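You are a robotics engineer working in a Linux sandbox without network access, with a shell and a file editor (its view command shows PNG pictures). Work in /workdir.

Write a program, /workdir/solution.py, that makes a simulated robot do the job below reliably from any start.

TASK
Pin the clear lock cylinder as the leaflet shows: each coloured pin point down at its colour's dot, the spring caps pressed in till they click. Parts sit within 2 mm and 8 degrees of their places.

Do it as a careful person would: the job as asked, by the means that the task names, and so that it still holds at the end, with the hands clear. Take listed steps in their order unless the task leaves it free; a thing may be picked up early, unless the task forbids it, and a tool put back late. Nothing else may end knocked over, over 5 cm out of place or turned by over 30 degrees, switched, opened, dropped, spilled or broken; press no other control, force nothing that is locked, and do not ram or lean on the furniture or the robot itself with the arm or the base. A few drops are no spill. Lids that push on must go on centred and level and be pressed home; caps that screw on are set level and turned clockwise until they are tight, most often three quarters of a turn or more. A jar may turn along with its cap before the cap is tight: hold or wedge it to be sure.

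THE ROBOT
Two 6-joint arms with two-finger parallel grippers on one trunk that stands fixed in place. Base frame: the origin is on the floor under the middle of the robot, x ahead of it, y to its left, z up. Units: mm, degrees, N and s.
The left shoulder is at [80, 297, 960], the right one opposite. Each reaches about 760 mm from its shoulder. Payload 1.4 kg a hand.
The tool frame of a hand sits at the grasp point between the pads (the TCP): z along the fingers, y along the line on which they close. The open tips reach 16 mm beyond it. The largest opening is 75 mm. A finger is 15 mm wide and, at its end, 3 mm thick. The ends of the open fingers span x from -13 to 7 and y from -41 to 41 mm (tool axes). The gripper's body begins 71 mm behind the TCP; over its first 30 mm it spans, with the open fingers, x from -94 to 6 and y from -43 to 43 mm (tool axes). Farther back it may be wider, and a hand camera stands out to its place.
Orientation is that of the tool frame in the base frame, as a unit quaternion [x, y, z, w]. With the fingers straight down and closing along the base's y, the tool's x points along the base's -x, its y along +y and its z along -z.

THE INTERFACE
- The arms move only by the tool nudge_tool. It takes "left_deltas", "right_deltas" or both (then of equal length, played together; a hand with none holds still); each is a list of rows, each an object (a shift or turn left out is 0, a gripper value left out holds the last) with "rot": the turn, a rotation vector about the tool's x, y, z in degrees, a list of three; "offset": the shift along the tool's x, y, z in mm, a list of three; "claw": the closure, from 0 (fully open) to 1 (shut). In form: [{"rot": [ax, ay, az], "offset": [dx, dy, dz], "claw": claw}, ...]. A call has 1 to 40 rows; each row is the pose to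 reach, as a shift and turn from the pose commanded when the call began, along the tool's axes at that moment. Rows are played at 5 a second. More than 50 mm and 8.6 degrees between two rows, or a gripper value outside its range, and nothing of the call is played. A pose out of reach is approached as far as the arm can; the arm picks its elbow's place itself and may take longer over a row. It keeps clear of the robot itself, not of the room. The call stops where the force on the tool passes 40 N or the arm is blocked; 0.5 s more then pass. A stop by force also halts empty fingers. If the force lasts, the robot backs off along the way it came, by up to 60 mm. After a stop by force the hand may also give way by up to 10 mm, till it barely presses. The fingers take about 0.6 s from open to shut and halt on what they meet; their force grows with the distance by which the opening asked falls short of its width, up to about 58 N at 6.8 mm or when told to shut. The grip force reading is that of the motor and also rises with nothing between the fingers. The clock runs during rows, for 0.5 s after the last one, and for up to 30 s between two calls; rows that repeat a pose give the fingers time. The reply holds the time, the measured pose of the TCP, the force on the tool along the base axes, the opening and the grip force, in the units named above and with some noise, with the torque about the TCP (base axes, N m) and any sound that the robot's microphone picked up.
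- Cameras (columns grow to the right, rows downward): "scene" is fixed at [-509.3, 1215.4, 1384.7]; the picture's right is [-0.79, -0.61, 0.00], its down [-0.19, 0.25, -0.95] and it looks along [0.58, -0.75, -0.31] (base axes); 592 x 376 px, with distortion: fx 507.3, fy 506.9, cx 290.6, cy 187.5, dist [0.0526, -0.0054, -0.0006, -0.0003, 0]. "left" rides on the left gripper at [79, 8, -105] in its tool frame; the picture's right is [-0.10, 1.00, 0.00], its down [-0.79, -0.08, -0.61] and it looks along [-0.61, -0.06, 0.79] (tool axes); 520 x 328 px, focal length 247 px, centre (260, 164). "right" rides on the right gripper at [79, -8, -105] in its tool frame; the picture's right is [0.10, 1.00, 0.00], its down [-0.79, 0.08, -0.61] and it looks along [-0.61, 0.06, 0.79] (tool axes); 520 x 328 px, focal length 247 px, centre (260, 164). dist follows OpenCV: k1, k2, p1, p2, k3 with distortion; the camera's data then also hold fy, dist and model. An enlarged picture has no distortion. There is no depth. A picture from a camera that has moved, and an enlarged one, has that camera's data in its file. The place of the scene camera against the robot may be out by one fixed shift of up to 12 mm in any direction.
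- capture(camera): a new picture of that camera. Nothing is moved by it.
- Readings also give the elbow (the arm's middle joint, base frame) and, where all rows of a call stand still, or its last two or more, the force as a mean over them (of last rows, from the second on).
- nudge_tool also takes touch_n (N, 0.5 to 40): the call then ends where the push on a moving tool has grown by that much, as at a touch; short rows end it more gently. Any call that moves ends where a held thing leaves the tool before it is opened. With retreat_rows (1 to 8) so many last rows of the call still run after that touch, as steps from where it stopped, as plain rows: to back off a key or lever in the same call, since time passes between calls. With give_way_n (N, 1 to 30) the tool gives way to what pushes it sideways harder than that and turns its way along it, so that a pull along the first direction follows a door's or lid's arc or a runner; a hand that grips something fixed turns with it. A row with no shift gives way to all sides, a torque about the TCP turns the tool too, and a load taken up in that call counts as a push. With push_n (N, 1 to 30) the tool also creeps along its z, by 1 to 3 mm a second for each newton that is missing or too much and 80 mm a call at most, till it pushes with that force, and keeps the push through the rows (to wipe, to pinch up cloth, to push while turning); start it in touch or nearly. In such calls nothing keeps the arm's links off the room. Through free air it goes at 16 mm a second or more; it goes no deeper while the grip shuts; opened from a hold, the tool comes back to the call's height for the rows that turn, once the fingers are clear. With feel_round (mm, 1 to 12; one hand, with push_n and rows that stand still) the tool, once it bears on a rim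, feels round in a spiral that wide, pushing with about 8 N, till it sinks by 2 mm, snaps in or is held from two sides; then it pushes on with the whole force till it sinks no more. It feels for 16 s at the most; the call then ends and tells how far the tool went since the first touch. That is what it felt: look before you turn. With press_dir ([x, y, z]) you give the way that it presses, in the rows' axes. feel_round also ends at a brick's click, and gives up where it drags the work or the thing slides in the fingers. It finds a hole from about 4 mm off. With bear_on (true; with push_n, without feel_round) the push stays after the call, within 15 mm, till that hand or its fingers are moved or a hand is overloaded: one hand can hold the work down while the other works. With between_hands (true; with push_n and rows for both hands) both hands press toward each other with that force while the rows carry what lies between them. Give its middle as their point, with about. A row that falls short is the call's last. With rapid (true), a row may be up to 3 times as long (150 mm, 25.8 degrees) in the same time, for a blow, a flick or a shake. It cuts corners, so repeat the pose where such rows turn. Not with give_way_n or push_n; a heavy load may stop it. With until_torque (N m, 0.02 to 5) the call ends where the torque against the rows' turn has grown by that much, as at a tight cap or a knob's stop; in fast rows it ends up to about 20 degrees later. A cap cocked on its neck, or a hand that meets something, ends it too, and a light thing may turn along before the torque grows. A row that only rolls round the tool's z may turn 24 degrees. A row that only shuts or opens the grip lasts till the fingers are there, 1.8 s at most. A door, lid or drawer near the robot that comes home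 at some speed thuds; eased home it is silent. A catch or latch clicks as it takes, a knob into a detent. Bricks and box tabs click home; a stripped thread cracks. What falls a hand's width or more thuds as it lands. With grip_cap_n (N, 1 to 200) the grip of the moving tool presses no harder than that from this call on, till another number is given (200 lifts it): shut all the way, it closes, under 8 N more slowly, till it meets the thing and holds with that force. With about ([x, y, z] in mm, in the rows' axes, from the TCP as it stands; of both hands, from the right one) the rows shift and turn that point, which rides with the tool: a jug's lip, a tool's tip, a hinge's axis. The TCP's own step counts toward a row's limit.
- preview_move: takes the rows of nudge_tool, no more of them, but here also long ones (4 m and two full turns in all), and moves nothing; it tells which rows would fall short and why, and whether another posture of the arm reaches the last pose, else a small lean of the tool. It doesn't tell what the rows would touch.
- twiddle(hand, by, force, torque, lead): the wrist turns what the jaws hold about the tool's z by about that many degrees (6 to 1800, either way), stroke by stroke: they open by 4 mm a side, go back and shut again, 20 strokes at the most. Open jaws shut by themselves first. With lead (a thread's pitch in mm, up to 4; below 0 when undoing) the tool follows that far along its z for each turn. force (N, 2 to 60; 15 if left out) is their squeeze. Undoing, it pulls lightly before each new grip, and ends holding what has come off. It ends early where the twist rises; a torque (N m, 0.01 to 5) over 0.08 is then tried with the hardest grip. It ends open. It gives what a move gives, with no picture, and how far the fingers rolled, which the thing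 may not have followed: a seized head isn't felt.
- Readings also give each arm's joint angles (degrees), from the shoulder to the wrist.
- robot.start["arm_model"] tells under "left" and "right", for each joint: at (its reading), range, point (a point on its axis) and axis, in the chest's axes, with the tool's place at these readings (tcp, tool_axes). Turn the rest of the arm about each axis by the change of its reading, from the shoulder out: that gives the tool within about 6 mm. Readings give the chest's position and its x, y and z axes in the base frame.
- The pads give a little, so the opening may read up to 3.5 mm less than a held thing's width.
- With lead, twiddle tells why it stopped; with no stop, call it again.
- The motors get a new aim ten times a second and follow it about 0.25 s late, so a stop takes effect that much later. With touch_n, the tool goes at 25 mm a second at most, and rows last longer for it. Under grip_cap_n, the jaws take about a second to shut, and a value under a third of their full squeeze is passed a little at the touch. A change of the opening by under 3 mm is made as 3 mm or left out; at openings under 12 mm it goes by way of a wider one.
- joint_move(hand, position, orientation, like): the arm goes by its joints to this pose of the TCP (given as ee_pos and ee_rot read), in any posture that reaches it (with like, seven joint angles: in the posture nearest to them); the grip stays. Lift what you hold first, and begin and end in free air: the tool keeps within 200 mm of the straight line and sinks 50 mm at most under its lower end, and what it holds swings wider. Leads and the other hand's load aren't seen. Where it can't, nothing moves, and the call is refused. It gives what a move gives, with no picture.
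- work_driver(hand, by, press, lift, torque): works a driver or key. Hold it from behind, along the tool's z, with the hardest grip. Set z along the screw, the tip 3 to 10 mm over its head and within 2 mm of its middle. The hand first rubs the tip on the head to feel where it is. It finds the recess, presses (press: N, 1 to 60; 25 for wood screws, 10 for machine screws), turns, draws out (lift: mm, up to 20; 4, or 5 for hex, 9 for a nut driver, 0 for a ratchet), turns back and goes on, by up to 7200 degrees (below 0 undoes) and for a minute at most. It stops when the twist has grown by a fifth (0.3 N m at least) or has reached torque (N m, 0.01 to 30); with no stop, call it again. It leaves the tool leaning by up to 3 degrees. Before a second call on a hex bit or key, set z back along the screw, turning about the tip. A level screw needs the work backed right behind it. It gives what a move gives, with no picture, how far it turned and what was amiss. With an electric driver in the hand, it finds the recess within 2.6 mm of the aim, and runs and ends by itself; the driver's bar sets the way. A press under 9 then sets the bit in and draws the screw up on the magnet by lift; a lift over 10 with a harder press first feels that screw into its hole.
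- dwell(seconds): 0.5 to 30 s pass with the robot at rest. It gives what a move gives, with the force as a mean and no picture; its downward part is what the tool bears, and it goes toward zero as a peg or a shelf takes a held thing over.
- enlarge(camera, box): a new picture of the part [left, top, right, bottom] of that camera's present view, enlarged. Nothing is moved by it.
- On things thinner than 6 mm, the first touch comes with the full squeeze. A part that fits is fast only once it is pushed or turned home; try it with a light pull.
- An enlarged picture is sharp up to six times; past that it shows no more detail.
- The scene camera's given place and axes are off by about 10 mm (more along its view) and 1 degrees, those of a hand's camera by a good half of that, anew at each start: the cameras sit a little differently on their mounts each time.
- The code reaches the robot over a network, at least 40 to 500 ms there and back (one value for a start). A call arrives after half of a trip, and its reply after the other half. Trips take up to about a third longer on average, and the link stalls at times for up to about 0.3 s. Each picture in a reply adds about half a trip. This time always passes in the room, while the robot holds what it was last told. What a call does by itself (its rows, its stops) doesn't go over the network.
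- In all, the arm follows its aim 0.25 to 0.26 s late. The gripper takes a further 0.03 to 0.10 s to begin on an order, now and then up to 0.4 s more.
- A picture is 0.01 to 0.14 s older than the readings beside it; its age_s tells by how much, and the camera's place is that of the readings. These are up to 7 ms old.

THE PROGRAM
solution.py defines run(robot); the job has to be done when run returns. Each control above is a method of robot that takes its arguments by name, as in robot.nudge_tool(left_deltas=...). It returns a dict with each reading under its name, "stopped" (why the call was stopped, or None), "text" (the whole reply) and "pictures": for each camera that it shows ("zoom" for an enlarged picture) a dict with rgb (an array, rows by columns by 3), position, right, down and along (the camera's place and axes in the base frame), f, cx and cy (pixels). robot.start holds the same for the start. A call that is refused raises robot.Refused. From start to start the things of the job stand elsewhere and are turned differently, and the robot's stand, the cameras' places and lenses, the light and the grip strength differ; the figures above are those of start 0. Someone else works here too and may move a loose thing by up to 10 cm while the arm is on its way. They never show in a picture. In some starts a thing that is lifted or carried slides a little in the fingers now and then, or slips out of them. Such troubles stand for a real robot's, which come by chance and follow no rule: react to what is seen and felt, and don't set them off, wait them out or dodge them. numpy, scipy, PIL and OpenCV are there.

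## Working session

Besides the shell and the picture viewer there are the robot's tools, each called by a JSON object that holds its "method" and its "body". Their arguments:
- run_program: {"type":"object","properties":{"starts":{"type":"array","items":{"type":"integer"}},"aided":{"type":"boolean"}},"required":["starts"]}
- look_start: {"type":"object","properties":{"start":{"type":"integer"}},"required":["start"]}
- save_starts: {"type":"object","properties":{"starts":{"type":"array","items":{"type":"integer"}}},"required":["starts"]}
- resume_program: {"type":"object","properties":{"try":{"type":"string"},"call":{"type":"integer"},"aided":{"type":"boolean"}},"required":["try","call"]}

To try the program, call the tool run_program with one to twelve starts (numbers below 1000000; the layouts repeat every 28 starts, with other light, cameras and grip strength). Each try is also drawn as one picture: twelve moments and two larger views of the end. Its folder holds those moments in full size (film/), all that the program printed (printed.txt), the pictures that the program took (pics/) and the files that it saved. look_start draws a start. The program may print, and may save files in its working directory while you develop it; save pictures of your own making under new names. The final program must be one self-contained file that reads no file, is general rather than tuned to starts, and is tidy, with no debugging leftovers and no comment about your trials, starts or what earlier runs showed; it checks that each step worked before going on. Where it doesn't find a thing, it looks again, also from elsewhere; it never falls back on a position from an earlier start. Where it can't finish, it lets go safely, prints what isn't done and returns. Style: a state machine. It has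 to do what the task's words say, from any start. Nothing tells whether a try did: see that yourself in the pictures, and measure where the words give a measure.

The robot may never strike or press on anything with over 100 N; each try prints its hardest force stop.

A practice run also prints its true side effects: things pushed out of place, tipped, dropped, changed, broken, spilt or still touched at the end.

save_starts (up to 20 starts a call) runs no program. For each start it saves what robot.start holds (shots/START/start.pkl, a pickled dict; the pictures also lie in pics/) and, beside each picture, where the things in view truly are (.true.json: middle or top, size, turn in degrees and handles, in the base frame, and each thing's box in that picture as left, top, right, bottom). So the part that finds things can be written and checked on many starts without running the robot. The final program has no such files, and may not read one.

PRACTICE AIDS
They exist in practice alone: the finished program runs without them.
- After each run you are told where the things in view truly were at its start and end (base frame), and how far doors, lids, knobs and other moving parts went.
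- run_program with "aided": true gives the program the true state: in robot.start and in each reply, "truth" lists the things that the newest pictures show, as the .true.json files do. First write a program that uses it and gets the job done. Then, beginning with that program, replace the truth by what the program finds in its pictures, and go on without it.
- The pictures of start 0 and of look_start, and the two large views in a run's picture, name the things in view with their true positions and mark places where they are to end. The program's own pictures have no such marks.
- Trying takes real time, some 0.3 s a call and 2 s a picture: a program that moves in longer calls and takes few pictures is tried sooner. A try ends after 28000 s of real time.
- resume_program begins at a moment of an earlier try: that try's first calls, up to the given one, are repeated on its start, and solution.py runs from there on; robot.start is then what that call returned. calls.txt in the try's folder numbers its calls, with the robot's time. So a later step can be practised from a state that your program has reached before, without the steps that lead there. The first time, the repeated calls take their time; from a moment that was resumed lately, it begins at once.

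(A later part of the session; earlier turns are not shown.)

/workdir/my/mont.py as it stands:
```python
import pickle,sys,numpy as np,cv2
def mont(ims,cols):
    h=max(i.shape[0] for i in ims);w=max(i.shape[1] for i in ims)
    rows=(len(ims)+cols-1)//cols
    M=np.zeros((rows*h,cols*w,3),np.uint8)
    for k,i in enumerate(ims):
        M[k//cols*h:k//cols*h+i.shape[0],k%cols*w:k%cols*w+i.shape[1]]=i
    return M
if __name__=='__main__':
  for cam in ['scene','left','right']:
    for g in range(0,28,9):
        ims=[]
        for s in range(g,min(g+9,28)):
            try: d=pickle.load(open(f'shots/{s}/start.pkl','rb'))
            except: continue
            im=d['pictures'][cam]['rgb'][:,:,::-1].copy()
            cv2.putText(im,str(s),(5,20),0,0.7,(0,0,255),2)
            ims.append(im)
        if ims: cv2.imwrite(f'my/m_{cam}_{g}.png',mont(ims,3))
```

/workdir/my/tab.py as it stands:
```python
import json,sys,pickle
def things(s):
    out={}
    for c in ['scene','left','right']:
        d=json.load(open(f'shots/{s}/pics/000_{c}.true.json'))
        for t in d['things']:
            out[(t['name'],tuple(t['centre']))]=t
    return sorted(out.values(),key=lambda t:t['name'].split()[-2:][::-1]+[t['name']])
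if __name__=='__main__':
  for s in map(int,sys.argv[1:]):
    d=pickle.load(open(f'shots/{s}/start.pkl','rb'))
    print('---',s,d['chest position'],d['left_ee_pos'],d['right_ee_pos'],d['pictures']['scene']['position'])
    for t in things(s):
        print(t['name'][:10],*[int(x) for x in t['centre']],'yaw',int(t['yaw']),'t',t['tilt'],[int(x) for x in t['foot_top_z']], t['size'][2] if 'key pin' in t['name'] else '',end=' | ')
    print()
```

View /workdir/my/m_scene_9.png

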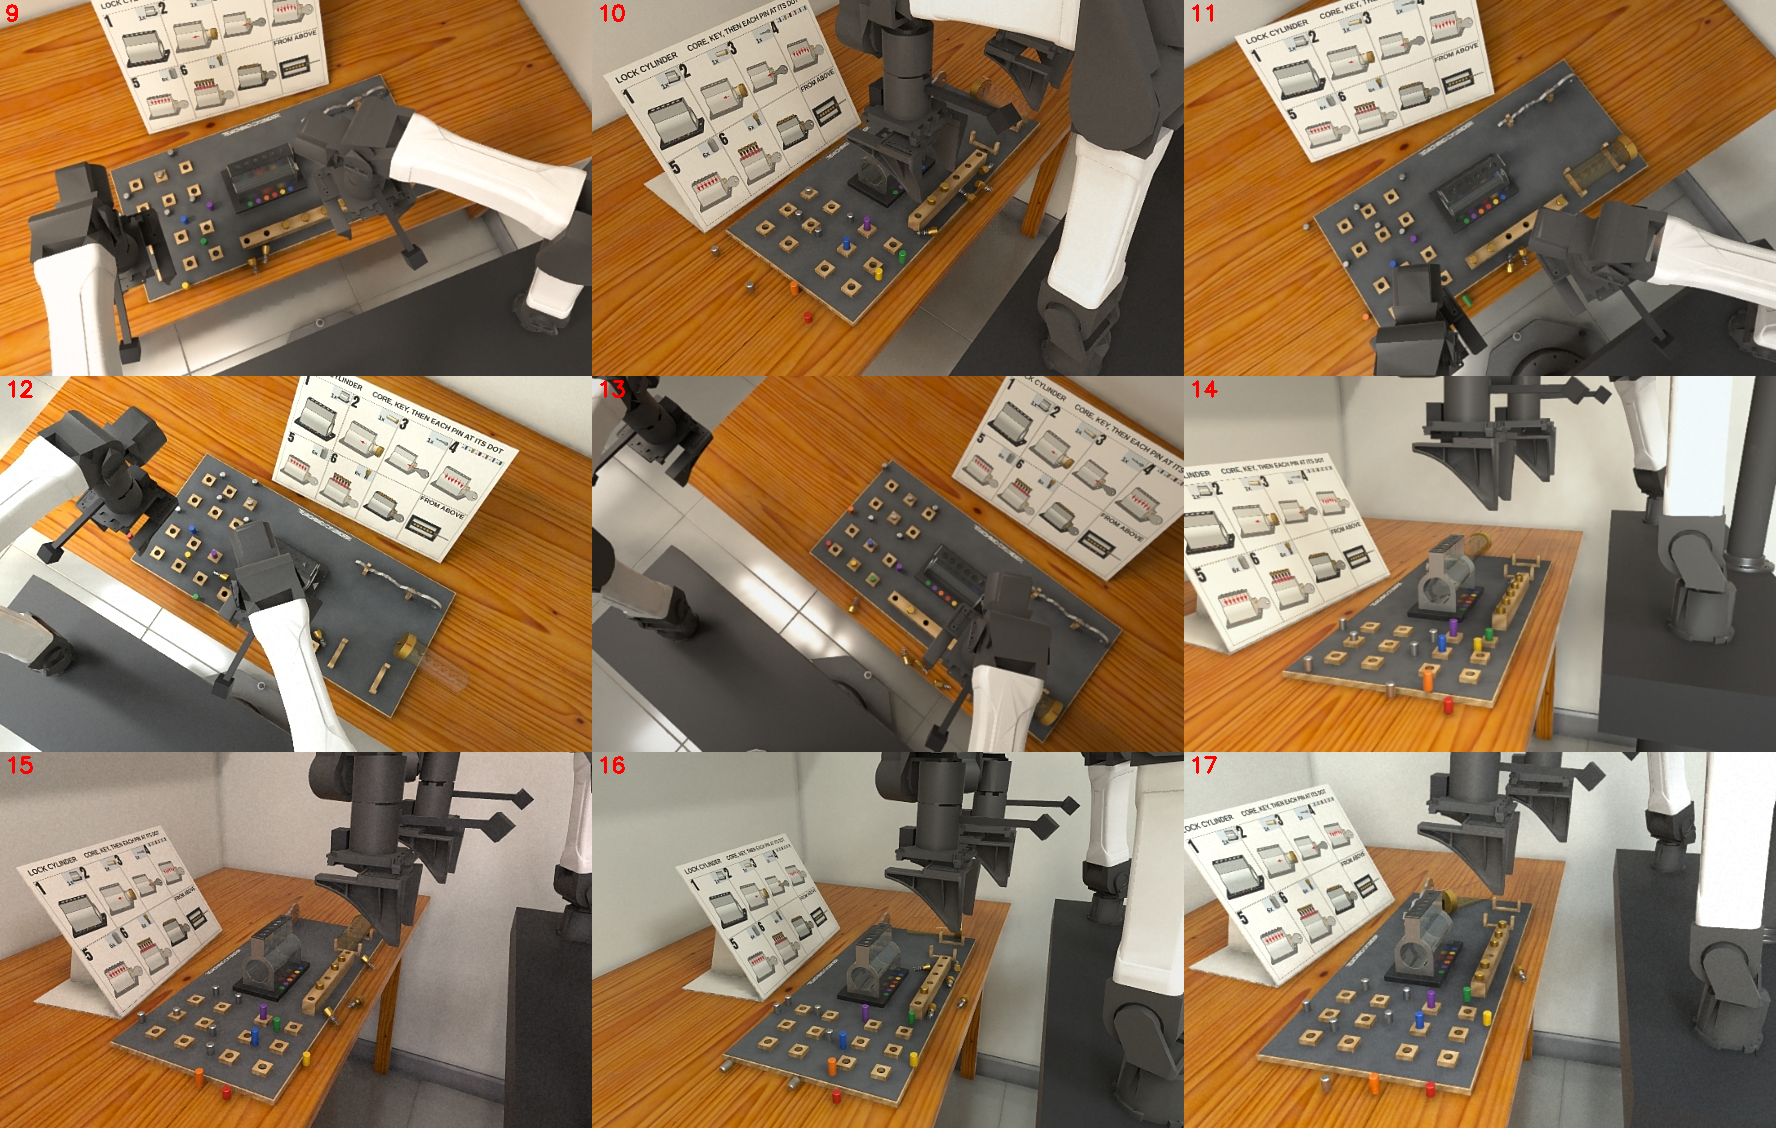

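View /workdir/my/m_scene_18.png

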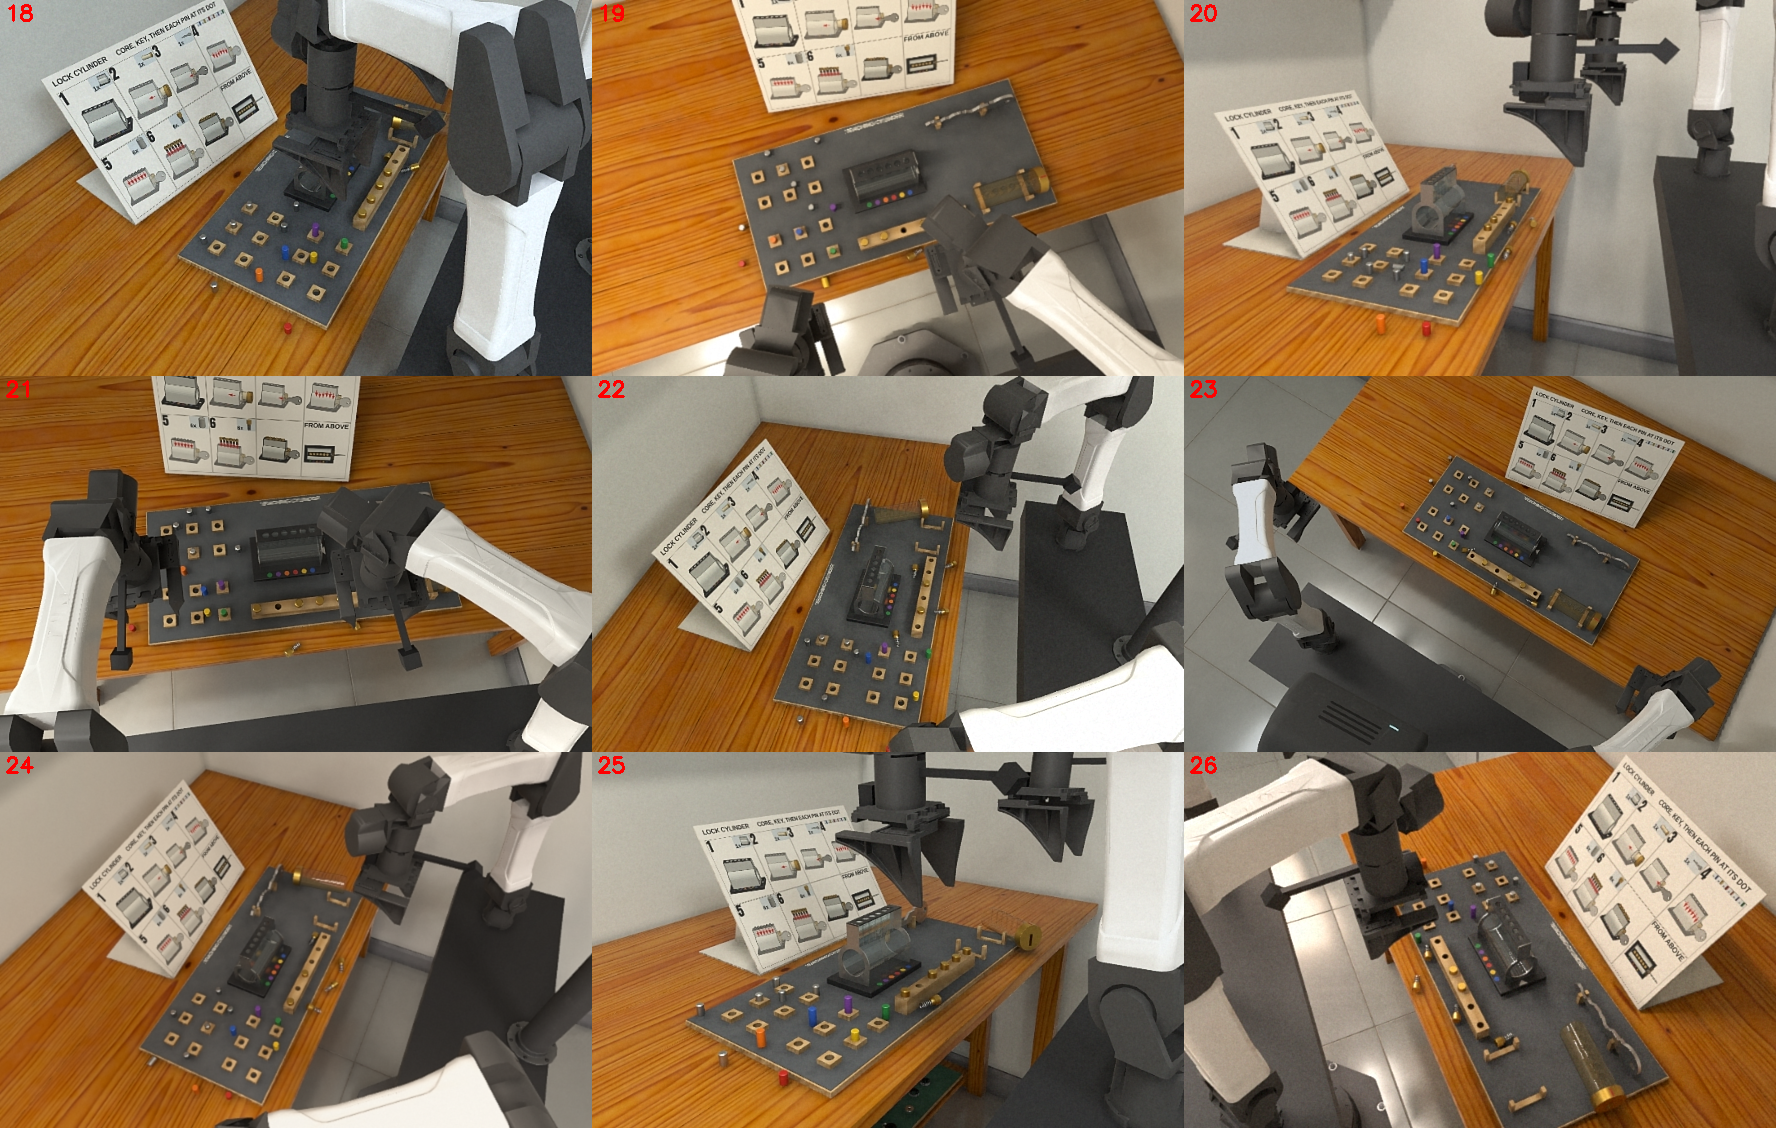

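```bash
cd /workdir; cat > solution.py <<'E'
def run(robot):
    for box in ([95,45,305,225],[100,60,200,150],[185,50,285,140],[135,130,235,220],[215,115,305,195],[265,130,375,240],[340,130,480,220],[320,180,430,270],[160,215,350,330]):
        r=robot.enlarge(camera='scene',box=box)
        print(r['text'])
        print({k:(v if k!='rgb' else v.shape) for k,v in r['pictures']['zoom'].items()})
    print(r.keys())
    print(r.get('truth'))
    print([a for a in dir(robot) if not a.startswith('_')])
E
```

```text
(no output)
```

{"method": "run_program", "body": {"starts": [3], "aided": true}}

```text
start 3: the program ran to its end; ended at 5 s after 9 calls; force stops 0; side effects: none; picture: runs/004_start3/film.png
truly, at the start (base frame, mm): cylinder core middle [492.0, -418.0, 778.0], turned -159.0 degrees; giant key middle [632.0, -331.0, 780.0], turned -90.0 degrees; green key pin middle [402.0, 41.0, 763.0], turned -79.0 degrees; driver pin middle [526.0, 216.0, 750.0], turned -104.0 degrees; purple key pin middle [490.0, 35.0, 768.0], turned -90.0 degrees; driver pin middle [547.0, 75.0, 761.0], turned -132.0 degrees; orange key pin middle [458.0, 229.0, 754.0], turned -33.0 degrees; driver pin middle [525.0, 41.0, 761.0], turned 82.0 degrees; red key pin middle [429.0, 202.0, 746.0], turned 5.0 degrees; driver pin middle [659.0, 170.0, 761.0], turned 16.0 degrees; yellow key pin middle [417.0, 109.0, 762.0], turned 20.0 degrees; driver pin middle [658.0, 68.0, 761.0], turned -44.0 degrees; blue key pin middle [490.0, 90.0, 766.0], turned -90.0 degrees; driver pin middle [602.0, 5.0, 761.0], turned -140.0 degrees; spring cap middle [403.0, -16.0, 758.0], turned -88.0 degrees; spring cap middle [428.0, -74.0, 771.0], turned -90.0 degrees
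truly, at the end (base frame, mm): cylinder core middle [492.0, -418.0, 778.0], turned -159.0 degrees; giant key middle [632.0, -331.0, 780.0], turned -90.0 degrees; green key pin middle [402.0, 41.0, 763.0], turned -79.0 degrees; driver pin middle [526.0, 216.0, 750.0], turned -104.0 degrees; purple key pin middle [490.0, 35.0, 768.0], turned -90.0 degrees; driver pin middle [547.0, 75.0, 761.0], turned -132.0 degrees; orange key pin middle [458.0, 229.0, 754.0], turned -33.0 degrees; driver pin middle [525.0, 41.0, 761.0], turned 82.0 degrees; red key pin middle [429.0, 202.0, 746.0], turned 5.0 degrees; driver pin middle [659.0, 170.0, 761.0], turned 16.0 degrees; yellow key pin middle [417.0, 109.0, 762.0], turned 20.0 degrees; driver pin middle [658.0, 68.0, 761.0], turned -44.0 degrees; blue key pin middle [490.0, 90.0, 766.0], turned -90.0 degrees; driver pin middle [602.0, 5.0, 761.0], turned -140.0 degrees; spring cap middle [403.0, -16.0, 758.0], turned -88.0 degrees; spring cap middle [428.0, -74.0, 771.0], turned -90.0 degrees
along': array([ 0.6007, -0.7313, -0.3229]), 'f': 1584.7, 'cx': 406.3, 'cy': -75.0, 'age_s': 0.032, 'rgb': (380, 592, 3)}
dict_keys(['stopped', 'text', '3.12 times; it has an f, cx and cy of its own', 'truth', 'pictures'])
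[{'name': 'cylinder core', 'centre': [492.0, -418.0, 778.0], 'size': [146.0, 56.0, 56.0], 'yaw': -159.0, 'tilt': 2, 'foot_top_z': [747.0, 808.0]}, {'name': 'giant key', 'centre': [632.0, -331.0, 780.0], 'size': [199.0, 6.0, 53.0], 'yaw': -90.0, 'tilt': 0, 'foot_top_z': [753.0, 807.0]}, {'name': 'green key pin', 'centre': [402.0, 41.0, 763.0], 'size': [12.0, 12.0, 25.0], 'yaw': -79.0, 'tilt': 0, 'foot_top_z': [751.0, 776.0]}, {'name': 'driver pin', 'centre': [526.0, 216.0, 750.0], 'size': [12.0, 12.0, 20.0], 'yaw': -104.0, 'tilt': 0, 'foot_top_z': [740.0, 760.0]}, {'name': 'purple key pin', 'centre': [490.0, 35.0, 768.0], 'size': [12.0, 12.0, 34.0], 'yaw': -90.0, 'tilt': 0, 'foot_top_z': [751.0, 785.0]}, {'name': 'driver pin', 'centre': [547.0, 75.0, 761.0], 'size': [12.0, 12.0, 20.0], 'yaw': -132.0, 'tilt': 0, 'foot_top_z': [751.0, 771.0]}, {'name': 'orange key pin', 'centre': [458.0, 229.0, 754.0], 'size': [12.0, 12.0, 28.0], 'yaw': -33.0, 'tilt': 0, 'foot_top_z': [740.0, 768.0]}, {'name': 'driver pin', 'centre': [525.0, 41.0, 761.0], 'size': [12.0, 12.0, 20.0], 'yaw': 82.0, 'tilt': 0, 'foot_top_z': [751.0, 771.0]}, {'name': 'red key pin', 'centre': [429.0, 202.0, 746.0], 'size': [12.0, 12.0, 19.0], 'yaw': 5.0, 'tilt': 90, 'foot_top_z': [737.0, 754.0]}, {'name': 'driver pin', 'centre': [659.0, 170.0, 761.0], 'size': [12.0, 12.0, 20.0], 'yaw': 16.0, 'tilt': 0, 'foot_top_z': [751.0, 771.0]}, {'name': 'yellow key pin', 'centre': [417.0, 109.0, 762.0], 'size': [12.0, 12.0, 22.0], 'yaw': 20.0, 'tilt': 0, 'foot_top_z': [751.0, 773.0]}, {'name': 'driver pin', 'centre': [658.0, 68.0, 761.0], 'size': [12.0, 12.0, 20.0], 'yaw': -44.0, 'tilt': 0, 'foot_top_z': [751.0, 771.0]}, {'name': 'blue key pin', 'centre': [490.0, 90.0, 766.0], 'size': [12.0, 12.0, 31.0], 'yaw': -90.0, 'tilt':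 0, 'foot_top_z': [751.0, 782.0]}, {'name': 'driver pin', 'centre': [602.0, 5.0, 761.0], 'size': [12.0, 12.0, 20.0], 'yaw': -140.0, 'tilt': 0, 'foot_top_z': [751.0, 771.0]}, {'name': 'spring cap', 'centre': [403.0, -16.0, 758.0], 'size': [16.0, 16.0, 37.0], 'yaw': -88.0, 'tilt': 84, 'foot_top_z': [746.0, 770.0]}, {'name': 'spring cap', 'centre': [428.0, -74.0, 771.0], 'size': [16.0, 16.0, 37.0], 'yaw': -90.0, 'tilt': 0, 'foot_top_z': [752.0, 789.0]}]
['Refused', 'start']
```

```bash
cd /workdir; ls -R runs/004_start3; head -c 1500 runs/004_start3/printed.txt; cat runs/004_start3/calls.txt; cat > my/m.py <<'E'
import sys,cv2,glob
sys.path.insert(0,'/workdir/my')
from mont import mont
# m.py out cols scale files...
out,cols,sc=sys.argv[1],int(sys.argv[2]),float(sys.argv[3])
ims=[]
for f in sys.argv[4:]:
    im=cv2.imread(f)
    if sc!=1: im=cv2.resize(im,None,fx=sc,fy=sc,interpolation=cv2.INTER_AREA if sc<1 else cv2.INTER_CUBIC)
    cv2.putText(im,f.split('/')[-1][:-4],(3,13),0,0.45,(0,0,255),1)
    ims.append(im)
cv2.imwrite('/workdir/my/'+out+'.png',mont(ims,cols))
E
python3 my/m.py a 3 1 runs/004_start3/pics/*zoom*.png
```

```text
runs/004_start3:
calls.txt
film
film.png
pics
printed.txt
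solution.py

runs/004_start3/film:
00_0s.png
01_0s.png
02_0s.png
03_0s.png
04_0s.png
05_0s.png
06_5s.png
07_5s.png
08_5s.png
09_5s.png
10_5s.png
11_5s.png

runs/004_start3/pics:
000_left.json
000_left.png
000_right.json
000_right.png
000_scene.json
000_scene.png
001_zoom.json
001_zoom.png
002_zoom.json
002_zoom.png
003_zoom.json
003_zoom.png
004_zoom.json
004_zoom.png
005_zoom.json
005_zoom.png
006_zoom.json
006_zoom.png
007_zoom.json
007_zoom.png
008_zoom.json
008_zoom.png
009_zoom.json
009_zoom.png
2.12 times; it has an f, cx and cy of its own
{'position': array([  17.6,  576. , 1100.5]), 'right': array([-0.7727, -0.6347,  0.    ]), 'down': array([-0.205 ,  0.2495, -0.9464]), 'along': array([ 0.6007, -0.7313, -0.3229]), 'f': 1073.0, 'cx': 485.9, 'cy': 300.2, 'age_s': 0.043, 'rgb': (380, 592, 3)}
4.23 times; it has an f, cx and cy of its own
{'position': array([  17.6,  576. , 1100.5]), 'right': array([-0.7727, -0.6347,  0.    ]), 'down': array([-0.205 ,  0.2495, -0.9464]), 'along': array([ 0.6007, -0.7313, -0.3229]), 'f': 2146.0, 'cx': 886.4, 'cy': 536.9, 'age_s': 0.051, 'rgb': (380, 592, 3)}
4.23 times; it has an f, cx and cy of its own
{'position': array([  17.6,  576. , 1100.5]), 'right': array([-0.7727, -0.6347,  0.    ]), 'down': array([-0.205 ,  0.2495, -0.9464]), 'along': array([ 0.6007, -0.7313, -0.3229]), 'f': 2147.9, 'cx': 530.5, 'cy': 580.1, 'age_s': 0.039, 'rgb': (380, 592, 3)}
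4.22 times; it has an f, cx and cy of its own
{'position': array([  17.6,  576. , 1100.5]), 'right': array([-0.7727, -0.6347,  0.    ]), 'down': array([-0.205 ,  0.2495, -0.9464]), 'along': array([ 0.6007, -0.7313, -0.3229]), 'f': 2142.1, 'cx': 740.0, 'cy': 242.5, 'age_s': 0.038, 'rgb': (380, 592, 3)}
4.75 times; it has an f, cx and cy of its own
{'position': array([  17.6,  576. , 1100.5]), 'right': array([-0.7727, -0.6347,  0.    ]), 'down': array([-0.205 ,  0.2495, -0.9464]), 'along': array([ 0.6007, -0.7313, -0.3229]), 'f': 2408.0, 'cx': 440.9, 'cy': 344.0, 'age_s': 0.052, 'rgb': 1 0.2 s enlarge
2 0.8 s enlarge
3 1.3 s enlarge
4 2.0 s enlarge
5 2.6 s enlarge
6 3.1 s enlarge
7 3.7 s enlarge
8 4.3 s enlarge
9 4.8 s enlarge
```

View /workdir/my/a.png

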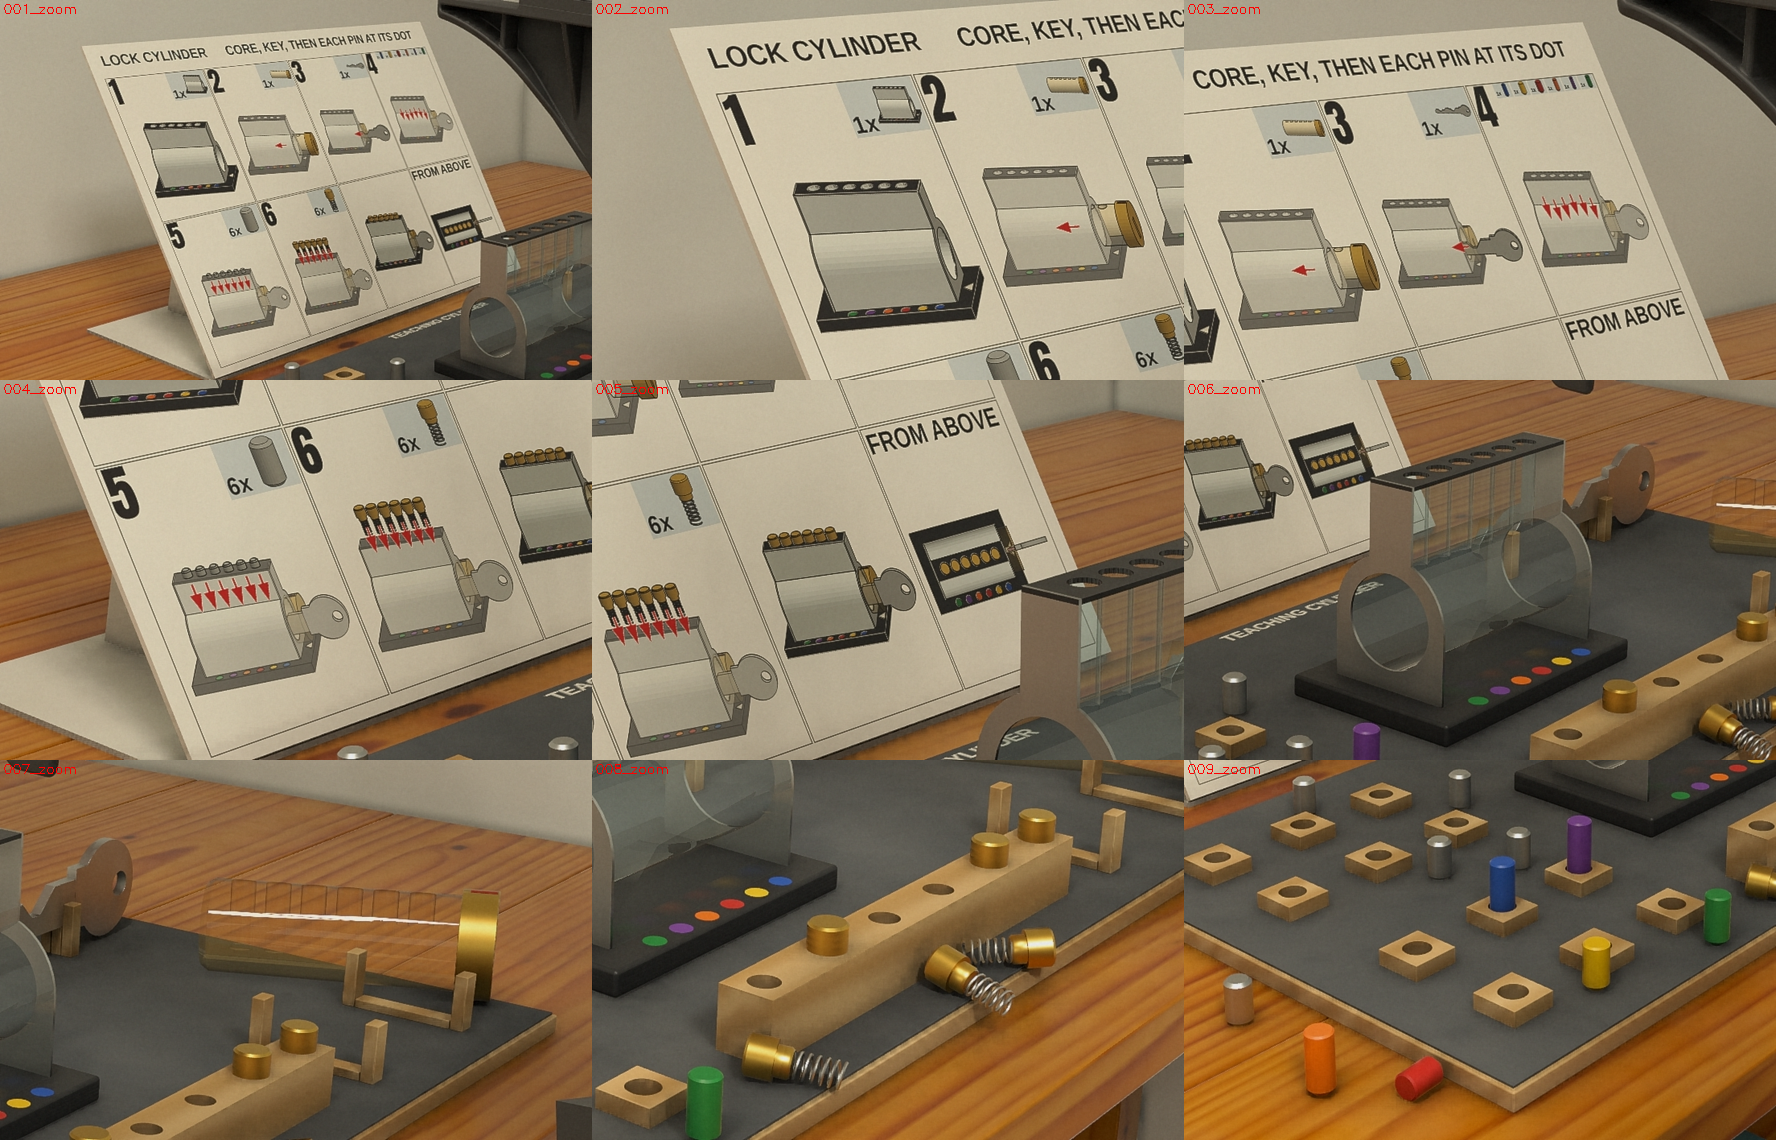

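```bash
cd /workdir; mkdir -p src; cat > src/x0.py <<'E'
import numpy as np, time, pickle, os
from scipy.spatial.transform import Rotation as Rot
DOWN=np.array([[-1.,0,0],[0,1,0],[0,0,-1]])
def rv(v): return Rot.from_rotvec(np.radians(v)).as_matrix()
def lg(R): return np.degrees(Rot.from_matrix(R).as_rotvec())
def ori(yaw=0,pitch=0,roll=0): return rv([0,0,yaw])@DOWN@rv([0,pitch,0])@rv([roll,0,0])
np.set_printoptions(precision=2,suppress=True,linewidth=200)
class X:
    def __init__(s,robot):
        s.r=robot; s.last=robot.start; s.log=[]
        s.cmd={h:s.meas(h) for h in ('left','right')}
    def meas(s,h): return np.array(s.last[h+'_ee_pos'],float),Rot.from_quat(s.last[h+'_ee_rot']).as_matrix()
    def call(s,name,**k):
        t=time.time()
        r=getattr(s.r,name)(**k)
        if 'left_ee_pos' in r or 'right_ee_pos' in r: s.last={**s.last,**r}
        s.log.append((name,k,{a:b for a,b in r.items()},dict(s.cmd),time.time()-t))
        return r
    def path(s,h,poses,claw=None,**k):
        p0,R0=s.cmd[h]
        rows=[]
        for p,R in poses:
            row={'rot':lg(R0.T@R).tolist(),'offset':(R0.T@(p-p0)).tolist()}
            if claw is not None: row['claw']=claw
            rows.append(row)
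        s.cmd[h]=poses[-1]
        return s.call('nudge_tool',**{h+'_deltas':rows},**k)
    def move(s,h,p,R=None,claw=None,step=35,hold=0,show=True,**k):
        p0,R0=s.cmd[h]; p=np.array(p,float)
        if R is None: R=R0
        w=lg(R0.T@R)
        n=int(max(1,np.ceil(np.linalg.norm(p-p0)/step),np.ceil(np.linalg.norm(w)/8)))
        poses=[(p0+(p-p0)*i/n,R0@rv(w*i/n)) for i in range(1,n+1)]+[(p,R)]*hold
        r=s.path(h,poses,claw,**k)
        if show: s.show(h,r)
        return r
    def show(s,h,r):
        p,R=s.meas(h);pc,Rc=s.cmd[h]
        print(len(s.log),h[0],r.get('time'),'cmd',pc,'err',p-pc,lg(R@Rc.T),'q',s.last[h+'_joint angles'],'F',s.last[h+'_ft_force'],'gap',s.last[h+'_finger_gap'],r['stopped'],'%.1fs'%s.log[-1][-1])
    def save(s): pickle.dump((s.r.start,s.log),open('log.pkl','wb'))
E
cat src/x0.py - > solution.py <<'E'
def run(robot):
    x=X(robot)
    print(os.getcwd())
    try:
        r=x.move('left',x.cmd['left'][0]); print(r['text'],list(r['pictures']))
        r=x.call('preview_move',left_deltas=[{'offset':[-100,0,0]},{'offset':[-800,0,0]}]); print(r)
        p=np.array([450,100,950.]);R=ori()
        r=x.call('joint_move',hand='left',position=p.tolist(),orientation=Rot.from_matrix(R).as_quat().tolist()); x.cmd['left']=(p,R); x.show('left',r); print(r['text'][-300:])
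        x.call('capture',camera='left')
        x.move('left',[450,100,900],claw=1,hold=3)
        x.call('capture',camera='left')
        x.call('enlarge',camera='left',box=[173,109,347,219])
        for d in [(1,0,0)]*5+[(-1,0,0)]*8+[(0,1,0)]*5+[(0,-1,0)]*8+[(0,0,1)]*8+[(0,0,-1)]*8:
            x.move('left',x.cmd['left'][0]+np.array(d)*1.5)
        x.show('left',x.call('dwell',seconds=3))
        x.move('left',[550,100,900],ori(0,20),claw=0)
        x.call('capture',camera='left')
        x.move('left',[550,100,900],ori(0,-20))
        x.call('capture',camera='left')
        x.call('capture',camera='scene')
        x.move('right',[530,-130,900],ori())
        x.call('capture',camera='right')
        x.move('right',[530,-300,880],ori(90))
        x.call('capture',camera='right')
        x.call('capture',camera='scene')
    finally: x.save()
E
```

```text
(no output)
```

{"method": "run_program", "body": {"starts": [3]}}

```text
start 3: the program crashed; ended at 2 s after 3 calls; force stops 0; side effects: none; picture: runs/005_start3/film.png
truly, at the start (base frame, mm): cylinder core middle [492.0, -418.0, 778.0], turned -159.0 degrees; giant key middle [632.0, -331.0, 780.0], turned -90.0 degrees; green key pin middle [402.0, 41.0, 763.0], turned -79.0 degrees; driver pin middle [526.0, 216.0, 750.0], turned -104.0 degrees; purple key pin middle [490.0, 35.0, 768.0], turned -90.0 degrees; driver pin middle [547.0, 75.0, 761.0], turned -132.0 degrees; orange key pin middle [458.0, 229.0, 754.0], turned -33.0 degrees; driver pin middle [525.0, 41.0, 761.0], turned 82.0 degrees; red key pin middle [429.0, 202.0, 746.0], turned 5.0 degrees; driver pin middle [659.0, 170.0, 761.0], turned 16.0 degrees; yellow key pin middle [417.0, 109.0, 762.0], turned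 20.0 degrees; driver pin middle [658.0, 68.0, 761.0], turned -44.0 degrees; blue key pin middle [490.0, 90.0, 766.0], turned -90.0 degrees; driver pin middle [602.0, 5.0, 761.0], turned -140.0 degrees; spring cap middle [403.0, -16.0, 758.0], turned -88.0 degrees; spring cap middle [428.0, -74.0, 771.0], turned -90.0 degrees
truly, at the end (base frame, mm): cylinder core middle [492.0, -418.0, 778.0], turned -159.0 degrees; giant key middle [632.0, -331.0, 780.0], turned -90.0 degrees; green key pin middle [402.0, 41.0, 763.0], turned -79.0 degrees; driver pin middle [526.0, 216.0, 750.0], turned -104.0 degrees; purple key pin middle [490.0, 35.0, 768.0], turned -90.0 degrees; driver pin middle [547.0, 75.0, 761.0], turned -132.0 degrees; orange key pin middle [458.0, 229.0, 754.0], turned -33.0 degrees; driver pin middle [525.0, 41.0, 761.0], turned 82.0 degrees; red key pin middle [429.0, 202.0, 746.0], turned 5.0 degrees; driver pin middle [659.0, 170.0, 761.0], turned 16.0 degrees; yellow key pin middle [417.0, 109.0, 762.0], turned 20.0 degrees; driver pin middle [658.0, 68.0, 761.0], turned -44.0 degrees; blue key pin middle [490.0, 90.0, 766.0], turned -90.0 degrees; driver pin middle [602.0, 5.0, 761.0], turned -140.0 degrees; spring cap middle [403.0, -16.0, 758.0], turned -88.0 degrees; spring cap middle [428.0, -74.0, 771.0], turned -90.0 degrees
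/workdir/runs/005_start3
1 l 1.0 cmd [310.5 124.1 999.2] err [ 0.  -0.1  0. ] [-0.   -0.11 -0.12] q [31.3, 16.7, 0.0, 81.0, 83.1, 90.8, 31.4] F [-0.5, -0.7, 0.3] gap 75.1 None 0.4s
time: 1.0
left_ee_pos: [310.5, 124.0, 999.2]
left_ee_rot: [-0.001, 1.0, 0.01, -0.002]
left_ft_force: [-0.5, -0.7, 0.3]
left_mean force: [-0.12, -0.05, 0.18]
left_ft_torque: [-0.02, 0.03, 0.0]
left_finger_gap: 75.1
left_grasp_force: 0.0
left_joint angles: [31.3, 16.7, 0.0, 81.0, 83.1, 90.8, 31.4]
left_elbow: [142.0, 249.8, 1212.9]
right_ee_pos: [285.2, -173.4, 999.2]
right_ee_rot: [0.0, 1.0, 0.005, 0.0]
right_ft_force: [0.4, -0.2, 0.3]
right_mean force: [0.14, 0.15, -0.04]
right_ft_torque: [0.01, 0.01, -0.02]
right_finger_gap: 75.1
right_grasp_force: 0.1
right_joint angles: [24.9, 5.4, 0.0, 94.6, 79.8, 89.5, 24.9]
right_elbow: [101.0, -281.0, 1222.8]
left joints allow a turn about the tool's z of: [160.0, -80.0]
chest position: [0.2, -0.0, 959.7]
chest axes: [[1.0, 0.0, 0.0], [0.0, 1.0, 0.0], [0.0, 0.0, 1.0]] []
{'stopped': None, 'text': 'left hand would fall short: row 1, 2 (row 1: joint 4 at its end (1 is at the shoulder); short by 41.0 mm and 0.0 degrees; no clear posture reaches the last pose from here)', 'left hand would fall short': 'row 1, 2 (row 1: joint 4 at its end (1 is at the shoulder); short by 41.0 mm and 0.0 degrees; no clear posture reaches the last pose from here)', 'pictures': {}}
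Traceback (most recent call last):
  File "solution.py", line 48, in run
    r=x.call('joint_move',hand='left',position=p.tolist(),orientation=Rot.from_matrix(R).as_quat().tolist()); x.cmd['left']=(p,R); x.show('left',r); print(r['text'][-300:])
  File "solution.py", line 15, in call
    r=getattr(s.r,name)(**k)
Refused: it found no way there; nothing moved
```

```bash
cd /workdir; cat > src/kin0.py <<'E'
JI=[0,1,3,4,5,6]
def skew(a): return np.array([[0,-a[2],a[1]],[a[2],0,-a[0]],[-a[1],a[0],0]])
class Kin:
    def __init__(s,start,h):
        m=start['arm_model'][h]
        C=np.array(start['chest axes'],float).T; c=np.array(start['chest position'],float)
        s.q0=np.array(m['at'])[JI]; s.rng=np.array(m['range'])[JI]
        s.pt=np.array(m['point'])[JI]@C.T+c; a=np.array(m['axis'])[JI]@C.T; s.ax=a/np.linalg.norm(a,axis=1)[:,None]
        s.K=[skew(a) for a in s.ax]
        s.p0=C@m['tcp']+c; s.R0=Rot.from_matrix(C@np.array(m['tool_axes']).T).as_matrix()
    def fk(s,q,jac=False):
        R=np.eye(3);t=np.zeros(3);A=[];P=[]
        for i,d in enumerate(np.radians(q-s.q0)):
            A.append(R@s.ax[i]);P.append(R@s.pt[i]+t)
            Ri=np.eye(3)+np.sin(d)*s.K[i]+(1-np.cos(d))*s.K[i]@s.K[i]
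            t=t+R@(s.pt[i]-Ri@s.pt[i]);R=R@Ri
        p=R@s.p0+t;R=R@s.R0
        if not jac: return p,R
        A=np.array(A);P=np.array(P)
        return p,R,np.vstack([np.radians(np.cross(A,p-P)).T,A.T]),P
    def ik(s,p,R,q=None):
        q=s.q0.copy() if q is None else np.array(q,float)
        W=np.array([1,1,1,3,3,3.])
        for i in range(60):
            pp,RR,J,_=s.fk(q,True)
            e=np.r_[p-pp,lg(R@RR.T)]*W
            if np.abs(e).max()<0.01: break
            J=J*W[:,None]
            d=np.linalg.solve(J.T@J+0.02*np.eye(6),J.T@e)
            q=q+d*min(1,20/np.abs(d).max())
        return q,np.abs(e).max()
E
cat > my/reach.py <<'E'
exec(open('src/x0.py').read());exec(open('src/kin0.py').read())
st=pickle.load(open('shots/3/start.pkl','rb'))
k=Kin(st,'left')
print(k.fk(k.q0),st['left_ee_pos'])
p,R,J,P=k.fk(np.array([0,0,90,0,90,0.]),True);print(p,R,P,J[3:].T,sep='\n')
for z in [750,800,860,900,950]:
    for r in [250,350,450,500,550,600,650]:
        q,e=k.ik(np.array([60+r,300,z]),ori())
        print(z,r,q[1:4],round(e,1),end=' | ')
    print()
import sys;sys.path.insert(0,'my')
from tab import things
for s in range(28):
    T=things(s);d=pickle.load(open(f'shots/{s}/start.pkl','rb'))
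    key=[t for t in T if t['name']=='giant key'][0];c=[t for t in T if 'core' in t['name']][0]
    print(s,d['chest position'],key['centre'],key['yaw'],'core',np.array(c['centre'])-key['centre']*np.array([1,1,0]),c['yaw'],c['tilt'],c['foot_top_z'],'lying',[(t['name'][:3],t['tilt']) for t in T if 'pin' in t['name'] and t['tilt']>5])
E
python3 my/reach.py
```

```text
(array([310.85, 123.92, 999.  ]), array([[-1.  , -0.  , -0.01],
       [-0.  ,  1.  ,  0.02],
       [ 0.01,  0.02, -1.  ]])) [310.5, 124.1, 999.2]
[ 565.36  300.18 1239.79]
[[ 0. -0.  1.]
 [ 0.  1.  0.]
 [-1.  0.  0.]]
[[  60.08  300.02  918.8 ]
 [  80.09  300.01  959.7 ]
 [  80.07  300.05 1223.68]
 [ 325.06  300.06 1283.68]
 [ 398.96  300.1  1323.18]
 [ 434.28  300.14 1283.74]]
[[ 0.  0. -1.]
 [-0.  1.  0.]
 [-0.  1. -0.]
 [-0.  1.  0.]
 [-0. -0.  1.]
 [-1. -0. -0.]]
750 250 [ 27.94 129.28  22.79] 0.0 | 750 350 [ 43.15 100.58  36.28] 0.0 | 750 450 [63.76 59.97 56.28] 0.0 | 750 500 [90.47  5.82 83.03] 7.0 | 750 550 [78.14 30.8  65.32] 38.7 | 750 600 [82.23 23.01 68.41] 83.5 | 750 650 [84.93 17.65 65.68] 110.4 | 
800 250 [ 19.12 126.66  34.23] 0.0 | 800 350 [36.81 98.18 45.02] 0.0 | 800 450 [59.47 56.55 63.99] 0.0 | 800 500 [77.02 22.19 80.  ] 12.2 | 800 550 [76.9  23.28 76.12] 49.5 | 800 600 [80.06 17.39 74.01] 78.5 | 800 650 [86.71  4.89 78.8 ] 123.5 | 
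860 250 [ 11.17 120.58  48.26] 0.0 | 860 350 [31.14 92.41 56.46] 0.0 | 860 450 [57.1  47.31 75.61] 0.0 | 860 500 [70.88 21.59 86.06] 21.6 | 860 550 [74.11 16.07 83.28] 48.3 | 860 600 [76.78 11.79 79.44] 73.5 | 860 650 [79.71  8.12 81.03] 125.9 | 
900 250 [  7.62 114.89  57.5 ] 0.0 | 900 350 [28.71 86.7  64.6 ] 0.0 | 900 450 [58.59 35.36 86.06] 0.0 | 900 500 [68.95 16.72 91.52] 27.5 | 900 550 [71.9  12.02 87.56] 50.4 | 900 600 [75.35  8.05 88.09] 97.5 | 900 650 [78.05  4.66 87.05] 137.2 | 
950 250 [  5.15 105.97  68.89] 0.0 | 950 350 [27.44 77.16 75.41] 0.0 | 950 450 [59.7  22.36 97.39] 9.6 | 950 500 [66.42 11.2  97.77] 37.7 | 950 550 [70.22  6.96 96.82] 75.8 | 950 600 [73.32  3.39 94.97] 111.0 | 950 650 [75.57  0.99 91.91] 144.0 | 
0 [-0.1, -0.0, 960.2] [582.0, -181.0, 780.0] -90.0 core [-163. -278.  767.] 166.0 12 [732.0, 802.0] lying [('red', 90)]
1 [-0.2, 0.0, 960.0] [682.0, -231.0, 780.0] -90.0 core [-103.  -79.  777.] 21.0 2 [747.0, 807.0] lying [('dri', 90), ('dri', 90)]
2 [-0.0, -0.0, 960.0] [632.0, -131.0, 780.0] -90.0 core [-209.  -95.  775.] 178.0 0 [747.0, 803.0] lying []
3 [0.2, -0.0, 959.7] [632.0, -331.0, 780.0] -90.0 core [-140.  -87.  778.] -159.0 2 [747.0, 808.0] lying [('red', 90)]
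4 [-0.1, -0.1, 960.0] [582.0, -331.0, 780.0] -90.0 core [-121.  -55.  777.] 73.0 2 [747.0, 808.0] lying [('dri', 90)]
5 [0.1, 0.1, 959.9] [582.0, -181.0, 780.0] -90.0 core [-101.  -63.  777.] 125.0 2 [747.0, 808.0] lying [('dri', 90)]
6 [0.1, -0.0, 960.0] [582.0, -281.0, 780.0] -90.0 core [-87. -59. 777.] -109.0 2 [747.0, 807.0] lying [('dri', 69)]
7 [0.0, 0.0, 960.0] [582.0, -331.0, 780.0] -90.0 core [-98. -80. 775.] -92.0 0 [747.0, 803.0] lying []
8 [-0.1, 0.1, 959.9] [582.0, -281.0, 780.0] -90.0 core [-68. -64. 777.] 73.0 2 [747.0, 808.0] lying []
9 [-0.2, 0.1, 960.0] [582.0, -181.0, 780.0] -90.0 core [-187.  -23.  780.] -90.0 0 [752.0, 808.0] lying []
10 [-0.0, -0.1, 960.0] [582.0, -131.0, 780.0] -90.0 core [-152. -102.  777.] -9.0 2 [747.0, 807.0] lying []
11 [-0.0, 0.1, 960.0] [632.0, -281.0, 780.0] -90.0 core [-187.  -23.  780.] -90.0 0 [752.0, 808.0] lying [('gre', 90), ('yel', 90)]
12 [-0.0, 0.3, 960.0] [532.0, -181.0, 780.0] -90.0 core [-107. -135.  773.] 89.0 8 [736.0, 811.0] lying []
13 [0.1, 0.1, 960.1] [582.0, -281.0, 780.0] -90.0 core [-187.  -23.  780.] -90.0 0 [752.0, 808.0] lying []
14 [0.1, -0.0, 959.8] [532.0, -181.0, 780.0] -90.0 core [-51. -87. 775.] -91.0 0 [747.0, 803.0] lying []
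15 [-0.1, -0.0, 959.9] [682.0, -281.0, 780.0] -90.0 core [-187.  -23.  780.] -90.0 0 [752.0, 808.0] lying []
16 [-0.0, 0.0, 960.0] [582.0, -231.0, 780.0] -90.0 core [-130.  -96.  777.] -170.0 2 [747.0, 807.0] lying [('dri', 90), ('dri', 90)]
17 [0.1, -0.1, 960.0] [582.0, -181.0, 780.0] -90.0 core [-94. -63. 777.] 58.0 2 [747.0, 808.0] lying []
18 [0.0, -0.0, 959.8] [532.0, -281.0, 780.0] -90.0 core [-216.  -28.  777.] 16.0 3 [745.0, 808.0] lying []
19 [0.0, -0.1, 959.9] [682.0, -281.0, 780.0] -90.0 core [-187.  -23.  780.] -90.0 0 [752.0, 808.0] lying [('yel', 90)]
20 [0.1, 0.0, 959.9] [682.0, -281.0, 780.0] -90.0 core [-187.  -23.  780.] -90.0 0 [752.0, 808.0] lying [('dri', 90)]
21 [0.1, 0.1, 960.2] [582.0, -181.0, 780.0] -90.0 core [-187.  -23.  780.] -90.0 0 [752.0, 808.0] lying []
22 [-0.0, 0.1, 960.1] [582.0, -331.0, 780.0] -90.0 core [-93. -77. 777.] -156.0 2 [747.0, 807.0] lying []
23 [-0.0, -0.1, 959.9] [682.0, -181.0, 780.0] -90.0 core [-187.  -23.  780.] -90.0 0 [752.0, 808.0] lying []
24 [0.1, -0.0, 960.0] [632.0, -231.0, 780.0] -90.0 core [-117.  -99.  777.] 10.0 2 [747.0, 807.0] lying [('dri', 90)]
25 [-0.0, 0.1, 960.2] [632.0, -181.0, 780.0] -90.0 core [-207. -104.  775.] 150.0 0 [747.0, 803.0] lying []
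26 [0.1, 0.1, 959.9] [632.0, -331.0, 780.0] -90.0 core [-65. -53. 777.] -96.0 2 [747.0, 807.0] lying []
27 [-0.1, -0.0, 960.2] [682.0, -231.0, 780.0] -90.0 core [-209.  -16.  775.] -170.0 0 [747.0, 803.0] lying [('pur', 67)]
```

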